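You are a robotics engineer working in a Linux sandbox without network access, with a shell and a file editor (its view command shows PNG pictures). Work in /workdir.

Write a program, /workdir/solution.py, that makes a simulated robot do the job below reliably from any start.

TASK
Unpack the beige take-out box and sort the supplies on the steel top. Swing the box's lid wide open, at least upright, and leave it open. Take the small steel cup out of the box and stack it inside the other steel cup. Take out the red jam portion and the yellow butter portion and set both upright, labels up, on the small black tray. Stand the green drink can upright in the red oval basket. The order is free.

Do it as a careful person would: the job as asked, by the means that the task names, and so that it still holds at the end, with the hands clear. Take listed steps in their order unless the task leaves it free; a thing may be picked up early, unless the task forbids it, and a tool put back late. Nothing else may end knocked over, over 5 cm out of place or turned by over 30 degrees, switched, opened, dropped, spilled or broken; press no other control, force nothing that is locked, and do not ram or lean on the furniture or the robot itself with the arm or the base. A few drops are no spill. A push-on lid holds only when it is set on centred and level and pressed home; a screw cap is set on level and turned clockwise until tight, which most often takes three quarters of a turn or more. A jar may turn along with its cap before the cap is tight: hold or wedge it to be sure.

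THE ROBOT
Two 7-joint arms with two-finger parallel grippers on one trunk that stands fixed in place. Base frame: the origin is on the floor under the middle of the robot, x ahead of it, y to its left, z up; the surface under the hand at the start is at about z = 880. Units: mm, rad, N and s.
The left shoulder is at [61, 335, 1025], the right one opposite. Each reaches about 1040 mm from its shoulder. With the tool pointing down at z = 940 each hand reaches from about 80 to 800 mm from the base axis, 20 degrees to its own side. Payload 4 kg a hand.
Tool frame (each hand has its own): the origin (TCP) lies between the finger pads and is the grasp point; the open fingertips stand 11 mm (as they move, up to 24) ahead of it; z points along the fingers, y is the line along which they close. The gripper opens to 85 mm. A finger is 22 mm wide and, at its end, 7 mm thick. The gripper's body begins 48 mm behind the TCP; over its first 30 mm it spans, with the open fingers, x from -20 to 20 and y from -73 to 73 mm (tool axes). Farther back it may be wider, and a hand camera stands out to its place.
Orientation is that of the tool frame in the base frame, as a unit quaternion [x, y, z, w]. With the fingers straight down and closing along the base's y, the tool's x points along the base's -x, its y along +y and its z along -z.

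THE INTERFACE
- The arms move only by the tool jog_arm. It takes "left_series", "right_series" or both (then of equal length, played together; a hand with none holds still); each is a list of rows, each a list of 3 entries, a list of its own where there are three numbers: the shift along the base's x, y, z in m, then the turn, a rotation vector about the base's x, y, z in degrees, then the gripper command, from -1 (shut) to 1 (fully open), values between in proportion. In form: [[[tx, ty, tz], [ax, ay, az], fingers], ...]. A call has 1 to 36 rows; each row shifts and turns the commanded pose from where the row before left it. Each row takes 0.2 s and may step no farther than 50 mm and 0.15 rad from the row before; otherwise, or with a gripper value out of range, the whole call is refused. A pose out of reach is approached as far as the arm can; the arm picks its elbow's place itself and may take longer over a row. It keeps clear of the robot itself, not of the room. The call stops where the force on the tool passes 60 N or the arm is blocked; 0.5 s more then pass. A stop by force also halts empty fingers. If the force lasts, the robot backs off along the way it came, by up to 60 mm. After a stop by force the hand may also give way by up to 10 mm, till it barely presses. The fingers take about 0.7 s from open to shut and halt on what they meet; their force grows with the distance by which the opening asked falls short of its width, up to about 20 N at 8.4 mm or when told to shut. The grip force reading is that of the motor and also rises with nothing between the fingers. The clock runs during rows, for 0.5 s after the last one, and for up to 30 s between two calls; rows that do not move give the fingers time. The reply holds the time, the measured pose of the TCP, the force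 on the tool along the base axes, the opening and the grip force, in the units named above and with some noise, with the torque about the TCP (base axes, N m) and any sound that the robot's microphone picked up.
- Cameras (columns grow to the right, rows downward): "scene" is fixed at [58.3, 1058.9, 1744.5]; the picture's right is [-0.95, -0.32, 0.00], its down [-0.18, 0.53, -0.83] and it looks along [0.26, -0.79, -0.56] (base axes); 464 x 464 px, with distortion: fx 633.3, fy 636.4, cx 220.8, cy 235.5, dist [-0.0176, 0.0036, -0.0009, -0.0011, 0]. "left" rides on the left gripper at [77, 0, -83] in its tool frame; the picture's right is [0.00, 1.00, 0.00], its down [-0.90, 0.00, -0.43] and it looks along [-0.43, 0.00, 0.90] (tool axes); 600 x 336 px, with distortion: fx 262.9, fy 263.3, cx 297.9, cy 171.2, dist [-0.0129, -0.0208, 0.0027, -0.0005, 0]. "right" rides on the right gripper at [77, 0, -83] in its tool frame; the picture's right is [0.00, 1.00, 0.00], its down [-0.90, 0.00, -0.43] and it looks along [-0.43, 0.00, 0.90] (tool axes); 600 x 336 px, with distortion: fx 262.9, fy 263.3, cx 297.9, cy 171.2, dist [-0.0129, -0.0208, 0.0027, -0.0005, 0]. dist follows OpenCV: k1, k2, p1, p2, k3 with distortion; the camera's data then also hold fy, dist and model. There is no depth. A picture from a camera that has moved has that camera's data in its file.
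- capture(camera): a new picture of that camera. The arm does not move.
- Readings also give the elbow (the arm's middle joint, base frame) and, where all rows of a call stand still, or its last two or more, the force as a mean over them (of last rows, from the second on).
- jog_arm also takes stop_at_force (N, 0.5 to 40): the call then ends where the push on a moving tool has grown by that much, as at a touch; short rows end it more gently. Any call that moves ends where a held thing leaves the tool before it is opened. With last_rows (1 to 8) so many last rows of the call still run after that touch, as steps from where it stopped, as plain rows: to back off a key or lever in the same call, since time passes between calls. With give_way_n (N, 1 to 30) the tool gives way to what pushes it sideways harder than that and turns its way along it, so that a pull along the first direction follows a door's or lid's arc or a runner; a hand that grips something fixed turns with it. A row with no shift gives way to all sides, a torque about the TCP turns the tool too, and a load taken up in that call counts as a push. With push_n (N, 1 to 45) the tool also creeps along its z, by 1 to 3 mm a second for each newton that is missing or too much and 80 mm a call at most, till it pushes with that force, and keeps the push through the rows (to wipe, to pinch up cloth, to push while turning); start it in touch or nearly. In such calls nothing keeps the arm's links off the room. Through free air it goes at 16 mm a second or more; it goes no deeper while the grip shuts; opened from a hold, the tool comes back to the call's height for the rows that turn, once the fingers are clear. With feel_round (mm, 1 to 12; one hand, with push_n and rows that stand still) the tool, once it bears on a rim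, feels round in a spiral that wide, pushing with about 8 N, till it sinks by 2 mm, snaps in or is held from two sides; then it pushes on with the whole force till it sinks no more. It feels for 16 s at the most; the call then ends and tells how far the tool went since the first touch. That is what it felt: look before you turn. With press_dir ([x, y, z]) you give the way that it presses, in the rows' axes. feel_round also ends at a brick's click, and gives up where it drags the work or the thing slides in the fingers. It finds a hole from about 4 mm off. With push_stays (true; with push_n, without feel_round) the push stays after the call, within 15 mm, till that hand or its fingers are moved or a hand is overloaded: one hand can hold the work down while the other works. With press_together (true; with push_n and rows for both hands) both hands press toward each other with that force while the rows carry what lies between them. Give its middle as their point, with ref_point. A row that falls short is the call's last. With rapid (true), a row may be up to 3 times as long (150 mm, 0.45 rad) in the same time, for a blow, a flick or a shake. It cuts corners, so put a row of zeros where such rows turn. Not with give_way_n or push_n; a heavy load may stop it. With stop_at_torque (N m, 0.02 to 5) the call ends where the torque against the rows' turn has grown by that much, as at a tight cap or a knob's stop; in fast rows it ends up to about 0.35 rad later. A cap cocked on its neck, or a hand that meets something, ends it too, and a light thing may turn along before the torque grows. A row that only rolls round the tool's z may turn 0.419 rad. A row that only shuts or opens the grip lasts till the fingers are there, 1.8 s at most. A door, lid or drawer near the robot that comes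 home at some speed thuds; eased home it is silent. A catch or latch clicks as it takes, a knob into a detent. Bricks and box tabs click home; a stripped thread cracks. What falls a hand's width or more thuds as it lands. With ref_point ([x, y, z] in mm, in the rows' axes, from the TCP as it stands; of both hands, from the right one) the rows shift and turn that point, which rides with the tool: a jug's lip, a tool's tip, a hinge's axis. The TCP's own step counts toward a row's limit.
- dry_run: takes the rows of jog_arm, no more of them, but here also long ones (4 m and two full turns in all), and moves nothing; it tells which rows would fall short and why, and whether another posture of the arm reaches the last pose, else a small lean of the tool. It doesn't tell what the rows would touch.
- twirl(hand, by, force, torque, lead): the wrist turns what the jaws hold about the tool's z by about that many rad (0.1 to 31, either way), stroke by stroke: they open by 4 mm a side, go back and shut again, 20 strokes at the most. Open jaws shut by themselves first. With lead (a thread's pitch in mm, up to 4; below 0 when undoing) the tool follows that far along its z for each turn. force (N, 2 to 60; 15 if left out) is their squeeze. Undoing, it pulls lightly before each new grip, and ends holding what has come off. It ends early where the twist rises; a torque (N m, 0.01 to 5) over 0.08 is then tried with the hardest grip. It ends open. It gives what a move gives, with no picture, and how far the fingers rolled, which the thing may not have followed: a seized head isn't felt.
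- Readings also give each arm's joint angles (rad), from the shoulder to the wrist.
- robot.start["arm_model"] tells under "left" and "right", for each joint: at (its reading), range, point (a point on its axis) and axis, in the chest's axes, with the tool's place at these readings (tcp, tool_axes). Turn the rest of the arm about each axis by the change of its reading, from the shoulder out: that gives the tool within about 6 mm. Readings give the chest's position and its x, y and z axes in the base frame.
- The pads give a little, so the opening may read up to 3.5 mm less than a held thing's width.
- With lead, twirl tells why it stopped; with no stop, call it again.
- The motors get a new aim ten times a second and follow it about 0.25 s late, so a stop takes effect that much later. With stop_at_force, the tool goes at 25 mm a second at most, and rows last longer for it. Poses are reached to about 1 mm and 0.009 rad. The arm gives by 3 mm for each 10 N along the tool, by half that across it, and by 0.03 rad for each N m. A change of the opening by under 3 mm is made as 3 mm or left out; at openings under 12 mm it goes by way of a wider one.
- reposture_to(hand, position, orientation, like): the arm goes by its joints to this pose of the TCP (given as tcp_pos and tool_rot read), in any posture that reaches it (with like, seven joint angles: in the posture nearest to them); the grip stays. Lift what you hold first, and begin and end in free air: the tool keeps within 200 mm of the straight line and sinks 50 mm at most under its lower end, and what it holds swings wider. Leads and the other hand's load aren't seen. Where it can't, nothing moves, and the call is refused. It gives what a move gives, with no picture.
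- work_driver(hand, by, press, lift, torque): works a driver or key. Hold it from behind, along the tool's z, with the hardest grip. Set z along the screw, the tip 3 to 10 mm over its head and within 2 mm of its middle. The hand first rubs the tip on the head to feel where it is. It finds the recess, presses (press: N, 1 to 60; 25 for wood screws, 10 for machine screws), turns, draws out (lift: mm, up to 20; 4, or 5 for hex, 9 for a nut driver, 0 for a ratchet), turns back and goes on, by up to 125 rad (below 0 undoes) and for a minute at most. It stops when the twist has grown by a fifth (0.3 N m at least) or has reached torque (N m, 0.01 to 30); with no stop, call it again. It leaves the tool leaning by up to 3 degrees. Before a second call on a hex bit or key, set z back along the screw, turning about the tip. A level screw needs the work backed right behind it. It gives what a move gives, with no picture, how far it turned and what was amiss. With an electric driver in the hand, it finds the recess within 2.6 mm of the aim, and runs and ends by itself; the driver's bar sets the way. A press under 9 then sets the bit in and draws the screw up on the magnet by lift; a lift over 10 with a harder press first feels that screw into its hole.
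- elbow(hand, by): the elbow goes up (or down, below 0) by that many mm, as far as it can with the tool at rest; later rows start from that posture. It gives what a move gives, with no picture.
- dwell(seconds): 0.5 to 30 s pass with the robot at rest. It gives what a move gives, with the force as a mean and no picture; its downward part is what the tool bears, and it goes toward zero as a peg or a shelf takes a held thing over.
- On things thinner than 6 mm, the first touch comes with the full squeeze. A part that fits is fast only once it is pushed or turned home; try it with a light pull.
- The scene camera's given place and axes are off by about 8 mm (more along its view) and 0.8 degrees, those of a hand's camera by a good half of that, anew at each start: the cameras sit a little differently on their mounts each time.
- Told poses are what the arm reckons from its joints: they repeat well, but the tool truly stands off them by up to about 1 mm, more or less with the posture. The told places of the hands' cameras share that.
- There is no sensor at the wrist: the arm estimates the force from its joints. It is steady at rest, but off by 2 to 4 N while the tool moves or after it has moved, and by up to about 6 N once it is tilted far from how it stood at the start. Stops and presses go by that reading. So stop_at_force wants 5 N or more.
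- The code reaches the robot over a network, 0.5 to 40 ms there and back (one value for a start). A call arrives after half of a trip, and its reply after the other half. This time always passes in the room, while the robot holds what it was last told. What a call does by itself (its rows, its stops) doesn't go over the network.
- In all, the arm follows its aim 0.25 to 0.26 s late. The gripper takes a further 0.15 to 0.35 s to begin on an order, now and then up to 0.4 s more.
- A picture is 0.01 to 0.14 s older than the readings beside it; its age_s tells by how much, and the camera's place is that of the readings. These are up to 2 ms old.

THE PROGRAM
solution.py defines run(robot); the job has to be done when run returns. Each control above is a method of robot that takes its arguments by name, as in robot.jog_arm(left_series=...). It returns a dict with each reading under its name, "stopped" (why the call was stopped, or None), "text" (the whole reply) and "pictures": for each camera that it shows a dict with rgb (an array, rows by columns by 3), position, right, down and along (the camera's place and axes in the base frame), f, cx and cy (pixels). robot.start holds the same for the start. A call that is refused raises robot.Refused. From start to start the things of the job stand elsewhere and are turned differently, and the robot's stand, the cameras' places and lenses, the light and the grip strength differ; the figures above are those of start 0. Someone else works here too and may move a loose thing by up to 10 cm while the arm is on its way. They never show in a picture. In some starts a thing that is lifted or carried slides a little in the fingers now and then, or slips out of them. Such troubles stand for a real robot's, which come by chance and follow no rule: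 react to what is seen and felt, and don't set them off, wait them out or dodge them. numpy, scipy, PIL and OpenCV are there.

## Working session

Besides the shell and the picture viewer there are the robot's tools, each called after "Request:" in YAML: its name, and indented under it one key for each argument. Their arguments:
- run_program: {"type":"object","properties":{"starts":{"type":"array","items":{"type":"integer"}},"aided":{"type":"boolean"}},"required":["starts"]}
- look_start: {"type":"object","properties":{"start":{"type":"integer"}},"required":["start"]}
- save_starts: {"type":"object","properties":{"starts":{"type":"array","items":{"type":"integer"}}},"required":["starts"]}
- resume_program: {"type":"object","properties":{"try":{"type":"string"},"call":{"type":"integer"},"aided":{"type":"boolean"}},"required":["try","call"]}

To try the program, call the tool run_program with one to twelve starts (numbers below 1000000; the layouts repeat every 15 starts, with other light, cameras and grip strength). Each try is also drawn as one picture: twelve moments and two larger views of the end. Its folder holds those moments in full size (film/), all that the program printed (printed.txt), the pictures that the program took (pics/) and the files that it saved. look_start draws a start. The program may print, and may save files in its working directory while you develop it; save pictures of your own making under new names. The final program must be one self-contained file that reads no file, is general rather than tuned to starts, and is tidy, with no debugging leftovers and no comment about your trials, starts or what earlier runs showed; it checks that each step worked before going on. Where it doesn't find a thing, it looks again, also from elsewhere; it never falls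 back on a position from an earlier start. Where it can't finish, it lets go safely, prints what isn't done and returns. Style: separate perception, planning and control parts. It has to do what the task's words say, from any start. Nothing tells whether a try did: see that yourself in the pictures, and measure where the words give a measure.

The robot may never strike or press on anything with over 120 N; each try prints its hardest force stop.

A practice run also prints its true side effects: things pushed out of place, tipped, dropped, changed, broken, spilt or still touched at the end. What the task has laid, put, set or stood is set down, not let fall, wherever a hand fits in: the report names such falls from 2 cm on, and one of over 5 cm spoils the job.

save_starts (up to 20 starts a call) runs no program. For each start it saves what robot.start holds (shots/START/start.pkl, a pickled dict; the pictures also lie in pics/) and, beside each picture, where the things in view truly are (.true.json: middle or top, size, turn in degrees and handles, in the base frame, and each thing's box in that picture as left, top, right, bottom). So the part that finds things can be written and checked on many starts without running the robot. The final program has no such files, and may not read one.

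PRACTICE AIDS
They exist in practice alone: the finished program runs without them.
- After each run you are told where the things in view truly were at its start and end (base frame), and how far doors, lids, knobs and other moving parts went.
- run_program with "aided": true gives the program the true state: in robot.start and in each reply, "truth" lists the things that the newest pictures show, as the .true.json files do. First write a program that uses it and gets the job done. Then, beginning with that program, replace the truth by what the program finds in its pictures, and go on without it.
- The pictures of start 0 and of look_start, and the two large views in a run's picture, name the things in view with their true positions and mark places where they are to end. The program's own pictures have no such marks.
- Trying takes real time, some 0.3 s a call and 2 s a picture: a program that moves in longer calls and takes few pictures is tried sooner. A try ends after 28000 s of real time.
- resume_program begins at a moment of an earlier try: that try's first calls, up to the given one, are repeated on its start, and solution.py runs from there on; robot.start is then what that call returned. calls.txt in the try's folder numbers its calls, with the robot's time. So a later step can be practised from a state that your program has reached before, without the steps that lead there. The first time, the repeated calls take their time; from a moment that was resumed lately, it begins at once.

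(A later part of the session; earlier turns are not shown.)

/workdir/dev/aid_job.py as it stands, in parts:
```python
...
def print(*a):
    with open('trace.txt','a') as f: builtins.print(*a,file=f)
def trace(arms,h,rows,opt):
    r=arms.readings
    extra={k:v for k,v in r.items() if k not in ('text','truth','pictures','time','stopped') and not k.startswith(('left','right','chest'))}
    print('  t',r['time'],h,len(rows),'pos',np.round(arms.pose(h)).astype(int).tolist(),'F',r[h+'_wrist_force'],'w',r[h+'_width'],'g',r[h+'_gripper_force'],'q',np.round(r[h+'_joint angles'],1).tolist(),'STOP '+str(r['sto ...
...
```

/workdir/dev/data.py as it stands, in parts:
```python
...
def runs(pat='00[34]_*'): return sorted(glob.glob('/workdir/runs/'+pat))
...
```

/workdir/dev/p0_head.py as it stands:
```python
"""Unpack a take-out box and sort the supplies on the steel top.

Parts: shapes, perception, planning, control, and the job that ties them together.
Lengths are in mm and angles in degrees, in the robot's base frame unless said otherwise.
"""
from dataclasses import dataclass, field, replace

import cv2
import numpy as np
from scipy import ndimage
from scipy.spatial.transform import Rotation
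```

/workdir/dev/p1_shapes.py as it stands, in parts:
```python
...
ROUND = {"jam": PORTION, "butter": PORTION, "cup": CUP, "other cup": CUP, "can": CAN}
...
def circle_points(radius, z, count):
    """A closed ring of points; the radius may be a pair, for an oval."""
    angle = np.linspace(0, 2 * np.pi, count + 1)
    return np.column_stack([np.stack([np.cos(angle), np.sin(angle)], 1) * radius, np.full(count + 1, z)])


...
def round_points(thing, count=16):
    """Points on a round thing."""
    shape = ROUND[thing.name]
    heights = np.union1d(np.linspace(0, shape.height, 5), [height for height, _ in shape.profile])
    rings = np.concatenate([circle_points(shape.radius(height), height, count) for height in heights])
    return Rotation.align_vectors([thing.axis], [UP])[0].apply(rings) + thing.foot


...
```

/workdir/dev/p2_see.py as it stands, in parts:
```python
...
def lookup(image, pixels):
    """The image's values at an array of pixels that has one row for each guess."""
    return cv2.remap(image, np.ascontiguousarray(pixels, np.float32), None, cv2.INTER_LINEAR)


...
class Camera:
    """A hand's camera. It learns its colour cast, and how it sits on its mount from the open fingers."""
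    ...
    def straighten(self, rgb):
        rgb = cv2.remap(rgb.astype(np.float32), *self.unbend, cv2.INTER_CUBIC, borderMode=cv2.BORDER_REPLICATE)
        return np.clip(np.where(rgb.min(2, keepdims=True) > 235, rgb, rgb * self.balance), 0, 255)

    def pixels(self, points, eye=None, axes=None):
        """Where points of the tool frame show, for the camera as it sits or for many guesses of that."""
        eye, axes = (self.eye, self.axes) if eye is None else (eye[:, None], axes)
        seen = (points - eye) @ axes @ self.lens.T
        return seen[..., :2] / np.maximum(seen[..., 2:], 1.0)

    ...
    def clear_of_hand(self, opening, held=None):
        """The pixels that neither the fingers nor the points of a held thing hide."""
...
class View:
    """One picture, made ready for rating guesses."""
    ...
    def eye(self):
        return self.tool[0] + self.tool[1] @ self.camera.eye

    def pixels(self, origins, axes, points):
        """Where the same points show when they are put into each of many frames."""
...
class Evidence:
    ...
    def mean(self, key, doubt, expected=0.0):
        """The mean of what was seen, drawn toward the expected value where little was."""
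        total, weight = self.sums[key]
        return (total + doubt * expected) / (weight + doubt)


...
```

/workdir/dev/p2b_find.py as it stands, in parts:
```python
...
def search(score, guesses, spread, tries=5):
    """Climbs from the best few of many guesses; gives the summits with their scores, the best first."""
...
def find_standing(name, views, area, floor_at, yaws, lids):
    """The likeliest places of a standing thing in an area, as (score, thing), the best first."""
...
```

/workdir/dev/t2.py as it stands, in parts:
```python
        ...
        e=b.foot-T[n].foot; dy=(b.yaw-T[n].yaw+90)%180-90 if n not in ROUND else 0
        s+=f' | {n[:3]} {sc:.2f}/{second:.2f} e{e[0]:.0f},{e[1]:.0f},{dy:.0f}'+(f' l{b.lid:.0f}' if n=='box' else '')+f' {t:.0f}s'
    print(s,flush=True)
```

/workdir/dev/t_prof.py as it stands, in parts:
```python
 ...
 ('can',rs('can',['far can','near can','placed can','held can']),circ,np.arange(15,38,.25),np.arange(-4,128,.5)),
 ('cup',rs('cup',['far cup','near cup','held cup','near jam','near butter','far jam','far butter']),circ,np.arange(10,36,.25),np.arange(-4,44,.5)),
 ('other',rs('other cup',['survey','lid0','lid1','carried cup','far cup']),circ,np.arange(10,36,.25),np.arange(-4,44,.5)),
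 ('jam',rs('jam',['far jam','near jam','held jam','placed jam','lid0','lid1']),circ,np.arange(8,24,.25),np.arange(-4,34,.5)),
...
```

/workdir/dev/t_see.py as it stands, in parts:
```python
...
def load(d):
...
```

View /tmp/m.png

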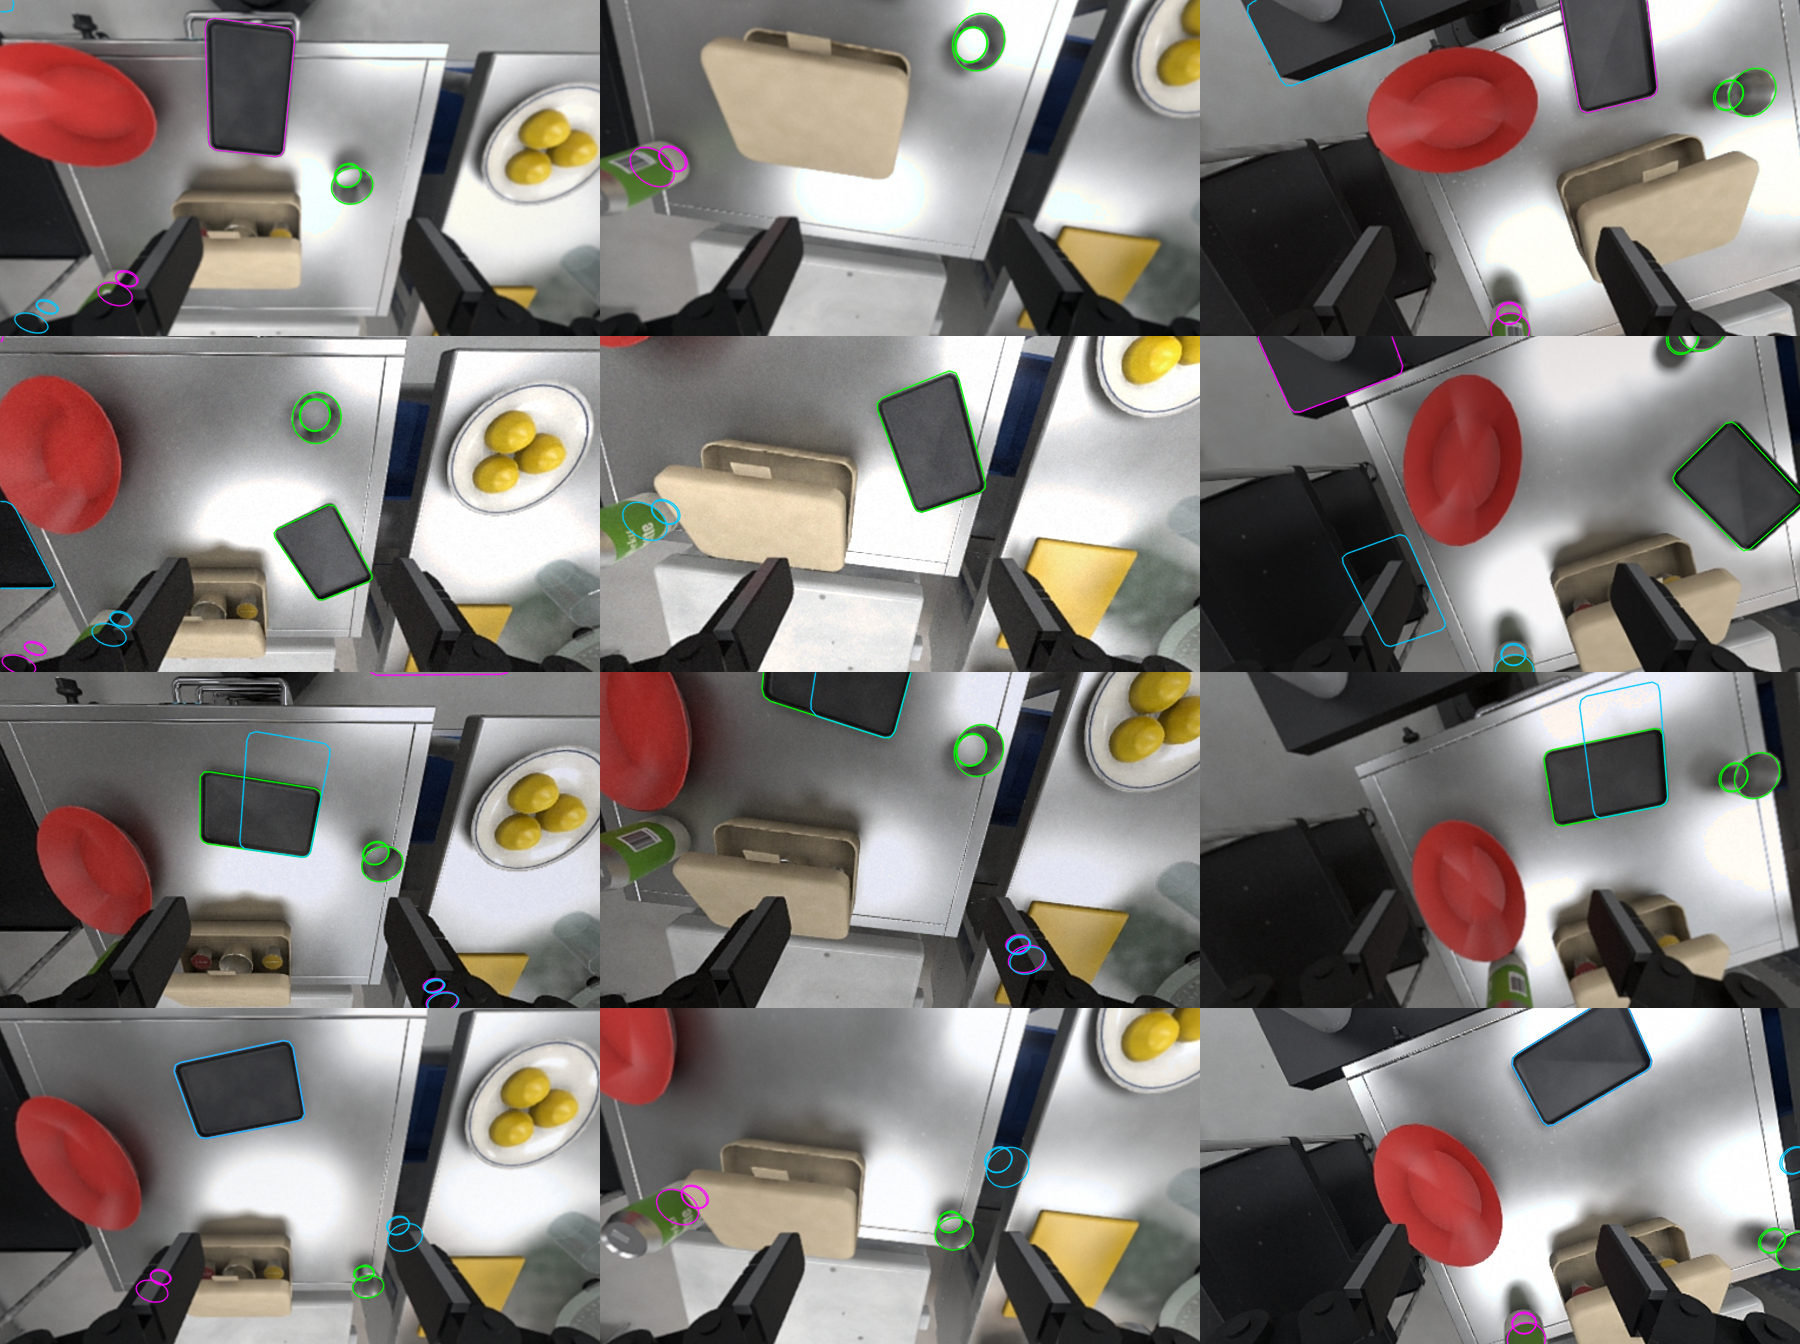

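```bash
cd /workdir/dev && cat > t4.py <<'E'
from t_see import *
import collections
res=[]
for d in runs()[int(sys.argv[1])::2]:
    L=load(d); known={}
    for v,tag,T in L:
        known.update(T); w=tag.split()
        names=[]
        if w[0] in('far','near','placed'): names=[w[1]]+(['box'] if w[0]!='placed' and w[1]!='can' else [])
        if w[0] in('carried',): names=[{'can':'basket','cup':'other cup'}.get(w[1],'tray')]
        if w[0]=='placed' and w[1]!='cup': names+=[{'can':'basket'}.get(w[1],'tray')]
        if w[0] in('lid0','lid1','lid2'): names=['box']
        clear=v.clear
        if w[0]=='carried' and w[1] in T: v.clear=v.camera.clear_of_hand(v.opening,(round_points(T[w[1]])-v.tool[0])@v.tool[1])
        for n in names:
            if n not in T: continue
            t=T[n]; fl=lambda xy: np.full(len(xy),t.foot[2]); R=110 if n!='box' or w[0]=='lid0' else 25
            area=t.foot[:2]+np.array([[-R,-R],[R,R]])+[3.3,-1.7]
            t0=time.time(); r=find_standing(n,[v],area,fl,(t.yaw-19,t.yaw+19),[t.lid+4]); t0=time.time()-t0
            if not r: res.append((n,w[0],d[-11:],0,0,np.full(4,99.),t0,v.p['file'])); continue
            sc,b=r[0]; second=max([x for x,o in r if np.linalg.norm(o.foot-b.foot)>10],default=0)
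            res.append((n,w[0],d[-11:],sc,second,np.array([*(b.foot-t.foot)[:2],(b.yaw-t.yaw) if n not in ROUND else 0,b.lid-t.lid]),t0,v.p['file']))
pickle.dump(res,open(f'/tmp/r{sys.argv[1]}.pkl','wb'))
E
cat > t4s.py <<'E'
import pickle,numpy as np,collections
G=collections.defaultdict(list)
for i in(0,1):
    for r in pickle.load(open(f'/tmp/r{i}.pkl','rb')): G[r[0],r[1]].append(r)
for k in sorted(G):
    R=G[k]; sc=np.array([r[3] for r in R]); s2=np.array([r[4] for r in R]); E=np.array([r[5] for r in R]); e=np.hypot(E[:,0],E[:,1])
    print(k,len(R),f'sc min {sc.min():.2f} med {np.median(sc):.2f} | 2nd max {s2.max():.2f} margin {np.min(sc-s2):.2f} | err med {np.median(e):.1f} max {e.max():.1f} yaw {np.abs(E[:,2]).max():.1f} lid {np.abs(E[:,3]).max():.1f} t {np.mean([r[6] for r in R]):.1f}')
    for r,x in zip(R,e):
        if x>3.5: print('     ',r[7][14:],round(r[3],2),round(r[4],2),np.round(r[5],1))
E
export OMP_NUM_THREADS=1 OPENBLAS_NUM_THREADS=1; (timeout 570 python3 t4.py 0 > /tmp/a0 2>&1 & timeout 570 python3 t4.py 1 > /tmp/a1 2>&1; wait); cat /tmp/a0 /tmp/a1; python3 t4s.py
```

```text
('basket', 'carried') 17 sc min 0.34 med 0.83 | 2nd max 0.31 margin 0.02 | err med 1.3 max 36.3 yaw 51.9 lid 0.0 t 0.1
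      004_start3/pics/023_right.png 0.34 0.31 [ -5.   36.  -51.9   0. ]
('basket', 'placed') 16 sc min 0.71 med 0.88 | 2nd max 0.25 margin 0.63 | err med 1.5 max 2.8 yaw 1.5 lid 0.0 t 0.1
('box', 'far') 45 sc min 0.68 med 0.83 | 2nd max 0.66 margin 0.19 | err med 1.7 max 3.5 yaw 1.1 lid 30.6 t 0.2
      004_start13/pics/091_left.png 0.86 0 [ -3.1  -1.6   0.  -13.3]
('box', 'lid0') 16 sc min 0.97 med 1.07 | 2nd max 0.89 margin 0.21 | err med 1.5 max 3.6 yaw 0.8 lid 0.2 t 0.2
      004_start12/pics/036_left.png 1.13 0.81 [-3.4 -1.1  0.1 -0.1]
('box', 'lid1') 16 sc min 0.85 med 0.98 | 2nd max 0.61 margin 0.30 | err med 1.8 max 3.2 yaw 1.1 lid 0.4 t 0.1
('box', 'lid2') 16 sc min 0.83 med 0.89 | 2nd max 0.62 margin 0.23 | err med 1.7 max 3.1 yaw 1.2 lid 1.9 t 0.1
('box', 'near') 47 sc min 0.56 med 0.70 | 2nd max 0.62 margin 0.08 | err med 1.5 max 3.0 yaw 1.7 lid 37.8 t 0.2
('butter', 'far') 16 sc min 0.72 med 0.89 | 2nd max 0.20 margin 0.58 | err med 0.8 max 1.7 yaw 0.0 lid 0.0 t 0.1
('butter', 'near') 17 sc min 0.66 med 0.82 | 2nd max 0.18 margin 0.66 | err med 0.8 max 29.6 yaw 0.0 lid 0.0 t 0.1
      004_start7/pics/050_left.png 0.75 0 [29.5 -2.6  0.   0. ]
('butter', 'placed') 15 sc min 0.00 med 0.83 | 2nd max 0.20 margin 0.00 | err med 0.8 max 140.0 yaw 99.0 lid 99.0 t 0.1
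      004_start7/pics/084_left.png 0 0 [99. 99. 99. 99.]
('can', 'far') 17 sc min 0.47 med 0.99 | 2nd max 0.29 margin 0.22 | err med 0.9 max 2.1 yaw 0.0 lid 0.0 t 0.2
('can', 'near') 23 sc min 0.54 med 0.96 | 2nd max 0.40 margin 0.31 | err med 0.7 max 13.4 yaw 0.0 lid 0.0 t 0.2
      004_start14/pics/018_right.png 0.85 0.24 [  4.9 -12.4   0.    0. ]
('can', 'placed') 16 sc min 0.40 med 0.62 | 2nd max 0.31 margin 0.10 | err med 1.0 max 1.7 yaw 0.0 lid 0.0 t 0.2
('cup', 'far') 14 sc min 0.39 med 0.57 | 2nd max 0.28 margin 0.25 | err med 1.6 max 2.5 yaw 0.0 lid 0.0 t 0.1
('cup', 'near') 14 sc min 0.43 med 0.54 | 2nd max 0.33 margin 0.22 | err med 1.3 max 3.1 yaw 0.0 lid 0.0 t 0.2
('cup', 'placed') 14 sc min 0.38 med 0.57 | 2nd max 0.40 margin 0.07 | err med 1.4 max 3.2 yaw 0.0 lid 0.0 t 0.1
('jam', 'far') 15 sc min 0.67 med 0.80 | 2nd max 0.43 margin 0.32 | err med 0.9 max 1.3 yaw 0.0 lid 0.0 t 0.1
('jam', 'near') 16 sc min 0.59 med 0.77 | 2nd max 0.37 margin 0.35 | err med 0.9 max 1.6 yaw 0.0 lid 0.0 t 0.1
('jam', 'placed') 15 sc min 0.00 med 0.78 | 2nd max 0.28 margin 0.00 | err med 1.0 max 140.0 yaw 99.0 lid 99.0 t 0.1
      004_start1/pics/087_left.png 0 0 [99. 99. 99. 99.]
('other cup', 'carried') 14 sc min 0.29 med 0.56 | 2nd max 0.34 margin 0.04 | err med 1.1 max 2.3 yaw 0.0 lid 0.0 t 0.2
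('tray', 'carried') 31 sc min 0.60 med 0.88 | 2nd max 0.96 margin 0.01 | err med 0.9 max 15.7 yaw 0.7 lid 0.0 t 0.2
      004_start2/pics/061_left.png 0.94 0.93 [  2.7 -15.4   0.4   0. ]
      004_start7/pics/058_left.png 0.6 0.49 [ 8.1 -0.8 -0.1  0. ]
('tray', 'placed') 30 sc min 0.68 med 0.96 | 2nd max 0.80 margin 0.18 | err med 0.9 max 2.1 yaw 0.6 lid 0.0 t 0.1
```

```bash
cd /workdir/dev && cat > t5.py <<'E'
from t_see import *
ims=[];prof=[]
for d in runs()[::2]:
    L=load(d)
    for v,tag,T in L:
        n={'near cup':'cup','carried cup':'other cup','placed cup':'cup'}.get(tag)
        if not n or n not in T: continue
        t=T[n]; fl=lambda xy: np.full(len(xy),t.foot[2])
        sc,b=find_standing(n,[v],t.foot[:2]+np.array([[-5,-5],[5,5]]),fl,0,0)[0]
        c=v.pixels(b.foot[None],np.eye(3)[None],np.array([[0,0,30.]]))[0,0]
        im=v.camera.straighten(v.p['rgb']); e=np.dstack([np.linalg.norm(v.edges,axis=2)*255]*3)
        M=np.array([[1.6,0,110-1.6*c[0]],[0,1.6,110-1.6*c[1]]])
        a=cv2.warpAffine(im,M,(220,220),flags=cv2.INTER_CUBIC); e=cv2.warpAffine(e,M,(220,220),flags=cv2.INTER_CUBIC)
        cv2.putText(a,f'{sc:.2f}',(2,14),0,.5,(255,0,255)); ims.append(np.vstack([a,e]))
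ims=ims[:24]+[ims[0]*0]*(24-len(ims))
cv2.imwrite('/tmp/m.png',np.clip(np.vstack([np.hstack(ims[i:i+8]) for i in(0,8,16)]),0,255).astype(np.uint8)[:,:,::-1])
E
python3 t5.py
```

```text
(no output)
```

View /tmp/m.png

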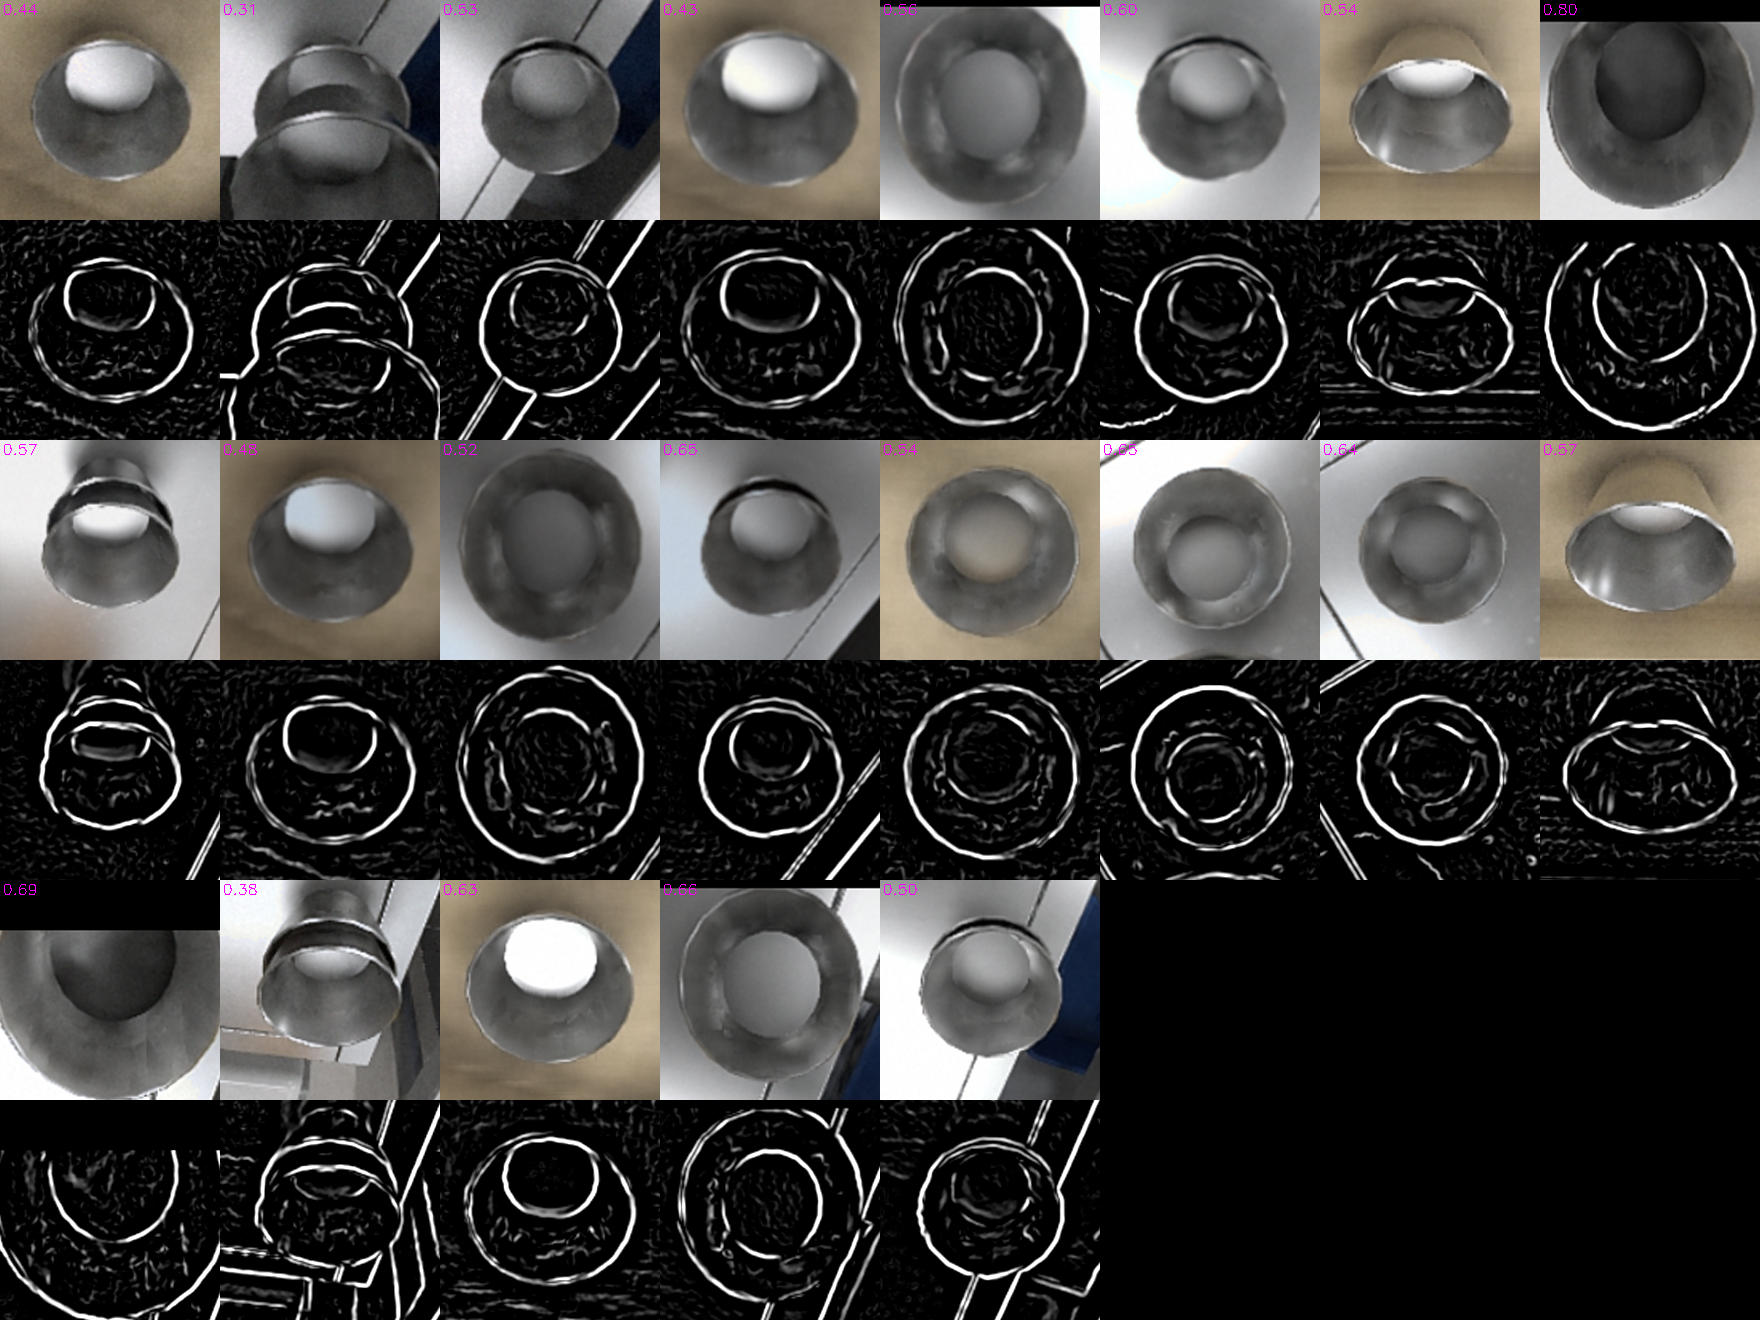

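```bash
cd /workdir/dev && cat > t6.py <<'E'
import t_see
from t_see import *
import itertools
if not os.path.exists('/tmp/cups.pkl'):
    D=[]
    for d in runs():
        for v,tag,T in load(d):
            n={'near cup':'cup','far cup':'cup','carried cup':'other cup','placed cup':'cup','near jam':'cup','final':'cup'}.get(tag)
            if not n or n not in T: continue
            if tag=='carried cup' and 'cup' in T: v.clear=v.camera.clear_of_hand(v.opening,(round_points(T['cup'])-v.tool[0])@v.tool[1])
            if lookup(v.clear,v.pixels(T[n].foot[None],np.eye(3)[None],circle_points(30,37,16))).mean()<.5: continue
            c=v.camera; D.append((dict(v.p),v.tool,v.opening,c.eye,c.axes,c.balance,v.clear>0,tag,T[n].foot))
    pickle.dump(D,open('/tmp/cups.pkl','wb'))
D=pickle.load(open('/tmp/cups.pkl','rb'))
base=t_see.edge_field
def run(cap,dil,sel):
    def ef(rgb):
        e=base(rgb); s=np.linalg.norm(e,axis=2); 
        t=np.minimum(s,cap)/cap
        if dil:
            t=np.maximum(t,dil*cv2.dilate(t,cv2.getStructuringElement(cv2.MORPH_CROSS,(3,3)))); e=cv2.GaussianBlur(e,(0,0),.7); s=np.linalg.norm(e,axis=2)
        return e*(t/(s+1e-6))[...,None]
    def em(edges,pixels):
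        middles, (du, dv) = (pixels[:, 1:] + pixels[:, :-1]) / 2, np.moveaxis(np.diff(pixels, axis=1), 2, 0)
        squared = du * du + dv * dv + 1e-6
        found = lookup(edges, middles)
        m=(found[..., 0] * (dv * dv - du * du) - found[..., 1] * 2 * du * dv) / squared
        if sel: m=m*(m*m/(found[...,0]**2+found[...,1]**2+1e-6))**sel
        return middles,np.sqrt(squared),m
    t_see.edge_field=ef; t_see.edge_match=em
    out=[]
    for p,tool,w,eye,axes,bal,clear,tag,foot in D:
        c=Camera(p,tool); c.eye,c.axes,c.balance=eye,axes,bal; v=View(c,p['rgb'],tool,w); v.clear=clear.astype(np.float32)
        r=find_standing('cup',[v],foot[:2]+np.array([[-107,-111],[110,110]]),lambda xy:np.full(len(xy),foot[2]),0,0)
        good=[(s,t) for s,t in r if np.linalg.norm(t.foot-foot)<6]; bad=[s for s,t in r if np.linalg.norm(t.foot-foot)>12]
        out.append((good[0][0] if good else 0,max(bad,default=0),np.linalg.norm(good[0][1].foot-foot) if good else 9))
    o=np.array(out); print(cap,dil,sel,len(o),'true',np.round(np.percentile(o[:,0],[0,5,50]),2),'false',np.round(np.percentile(o[:,1],[50,95,100]),2),'err',np.round(np.percentile(o[:,2],[50,95]),2),'ratio',round(np.percentile(o[:,0],5)/np.percentile(o[:,1],95),2),flush=True)
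for a in [(1.2,0,0),(.6,0,0),(.6,.8,0),(.6,0,1),(.6,.8,1),(.35,0,1),(.35,.8,1),(.35,.8,3),(.6,.8,3),(1.2,.8,1)][int(sys.argv[1])::2]: run(*a)
E
export OMP_NUM_THREADS=1 OPENBLAS_NUM_THREADS=1; python3 t6.py 99;  (timeout 470 python3 t6.py 0 > /tmp/a0 2>&1 & timeout 470 python3 t6.py 1 > /tmp/a1 2>&1; wait); cat /tmp/a0 /tmp/a1
```

```text
1.2 0 0 87 true [0.22 0.3  0.45] false [0.17 0.28 0.34] err [1.36 3.  ] ratio 1.06
0.6 0.8 0 87 true [0.42 0.55 0.76] false [0.29 0.4  0.62] err [1.35 2.77] ratio 1.36
0.6 0.8 1 87 true [0.37 0.5  0.7 ] false [0.26 0.39 0.52] err [1.37 2.78] ratio 1.28
0.35 0.8 1 87 true [0.43 0.56 0.79] false [0.29 0.41 0.6 ] err [1.42 2.97] ratio 1.37
0.6 0.8 3 87 true [0.32 0.44 0.64] false [0.22 0.33 0.42] err [1.35 2.85] ratio 1.31
0.6 0 0 87 true [0.33 0.46 0.66] false [0.24 0.36 0.49] err [1.25 2.98] ratio 1.29
0.6 0 1 87 true [0.29 0.42 0.62] false [0.22 0.36 0.42] err [1.29 2.93] ratio 1.17
0.35 0 1 87 true [0.34 0.49 0.71] false [0.25 0.36 0.49] err [1.36 2.92] ratio 1.37
0.35 0.8 3 87 true [0.37 0.48 0.71] false [0.24 0.37 0.49] err [1.47 3.03] ratio 1.31
1.2 0.8 1 87 true [0.26 0.32 0.51] false [0.18 0.28 0.36] err [1.27 2.84] ratio 1.16
```

```bash
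cd /workdir && grep -h "dry:" runs/00[34]_*/trace.txt | cut -c1-330 | head; python3 - <<'E'
import re,glob
# set-down stops: height of stop vs last commanded, and force
for f in sorted(glob.glob('/workdir/runs/004_*/trace.txt')):
    L=open(f).read().split('\n'); out=[]
    for i,l in enumerate(L):
        m=re.search(r"stopped in row (\d+)",l)
        if m and 'force on the tool changed' in l: out.append(m.group(1)+'/'+re.search(r"F \[.*?, .*?, (.*?)\]",l).group(1))
    print(f[14:25],out)
E
grep -h "left the tool" runs/004_*/trace.txt | cut -c1-420; head -c 1500 runs/004_start3/calls.txt
```

```text
004_start1/ ['11/-1.8', '11/0.8', '7/-0.9']
004_start11 ['12/1.2']
004_start12 ['11/-2.8', '11/2.2', '11/1.1']
004_start13 ['11/-1.0', '11/0.4', '11/0.7', '11/1.4']
004_start14 ['10/0.7', '11/0.4']
004_start2/ ['11/-0.9', '11/2.0']
004_start3/ ['11/-1.2', '11/2.2']
004_start4/ ['11/-3.0', '11/1.4', '11/1.3']
004_start5/ []
004_start7/ ['11/-1.3', '7/1.5', '7/1.5']
004_start8/ ['11/-1.4', '11/3.5']
004_start9/ ['11/-1.7', '10/2.0', '11/1.9', '11/0.7']
  t 24.8 right 18 pos [639, -229, 1028, -20, 20] F [1.4, 0.8, 0.2] w 0.0 g 10.1 q [0.3, 0.5, 0.0, 1.3, 0.2, 1.0, 2.4] STOP stopped in row 10 (right hand): the held thing left the tool; the commanded pose is now the measured one {'stopped in row 10 (right hand)': 'the held thing left the tool; the commanded pose is now the measured one'}
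  t 66.2 left 17 pos [650, 77, 988, 110, -10] F [-0.6, -0.5, -0.1] w 0.0 g 26.5 q [0.4, 0.8, 0.1, 0.9, -0.2, 1.4, 1.0] STOP stopped in row 3 (left hand): the held thing left the tool; the commanded pose is now the measured one {'stopped in row 3 (left hand)': 'the held thing left the tool; the commanded pose is now the measured one'}
1 1.8 s jog_arm
2 1.8 s capture
3 3.1 s jog_arm
4 3.1 s capture
5 5.0 s jog_arm
6 7.8 s jog_arm
7 7.8 s capture
8 9.2 s jog_arm
9 9.2 s capture
10 11.1 s jog_arm
11 11.8 s dry_run
12 15.1 s jog_arm
13 15.2 s capture
14 16.3 s jog_arm
15 16.3 s capture
16 19.8 s jog_arm
17 21.6 s jog_arm
18 21.6 s capture
19 24.8 s jog_arm
20 24.8 s capture
21 27.3 s dwell
22 27.4 s capture
23 27.4 s capture
24 29.1 s jog_arm
25 30.2 s jog_arm
26 30.2 s capture
27 30.9 s dry_run
28 35.3 s jog_arm
29 35.3 s capture
30 36.4 s jog_arm
31 36.4 s capture
32 40.0 s jog_arm
33 41.6 s jog_arm
34 41.6 s capture
35 45.1 s jog_arm
36 45.2 s capture
37 45.9 s jog_arm
38 47.0 s jog_arm
39 49.9 s jog_arm
40 51.0 s jog_arm
41 52.9 s jog_arm
42 53.0 s capture
43 57.0 s jog_arm
44 57.1 s dry_run
45 60.6 s jog_arm
46 60.6 s capture
47 62.3 s jog_arm
48 63.4 s jog_arm
49 63.4 s capture
50 71.2 s jog_arm
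51 73.3 s jog_arm
52 75.0 s jog_arm
53 75.0 s capture
54 76.3 s dry_run
55 82.6 s jog_arm
56 82.6 s capture
57 83.7 s jog_arm
58 83.7 s capture
59 86.3 s jog_arm
60 88.1 s jog_arm
61 88.1 s capture
62 92.8 s jog_arm
63 92.8 s capture
64 94.3 s jog_arm
65 95.5 s jog_arm
66 98.5 s jog_arm
67 99.6 s jog_arm
68 101.1 s jog_arm
69 101.1 s capture
70 105.7 s jog_arm
71 105.7 s dry_run
72 109.2 s jog_arm
73 109.2 s capture
74 110.4 s jog_arm
75 110.4 s capture
76 112.9 s jog_arm
77 114.5 s jog_arm
78 114.5 s capture
79 119.8 s jog_arm
80 119.8 s capture
81 121.4 s jog_arm
82 122.5 s jog_arm
83 125.2 s jog_arm
84 126.3 s
```

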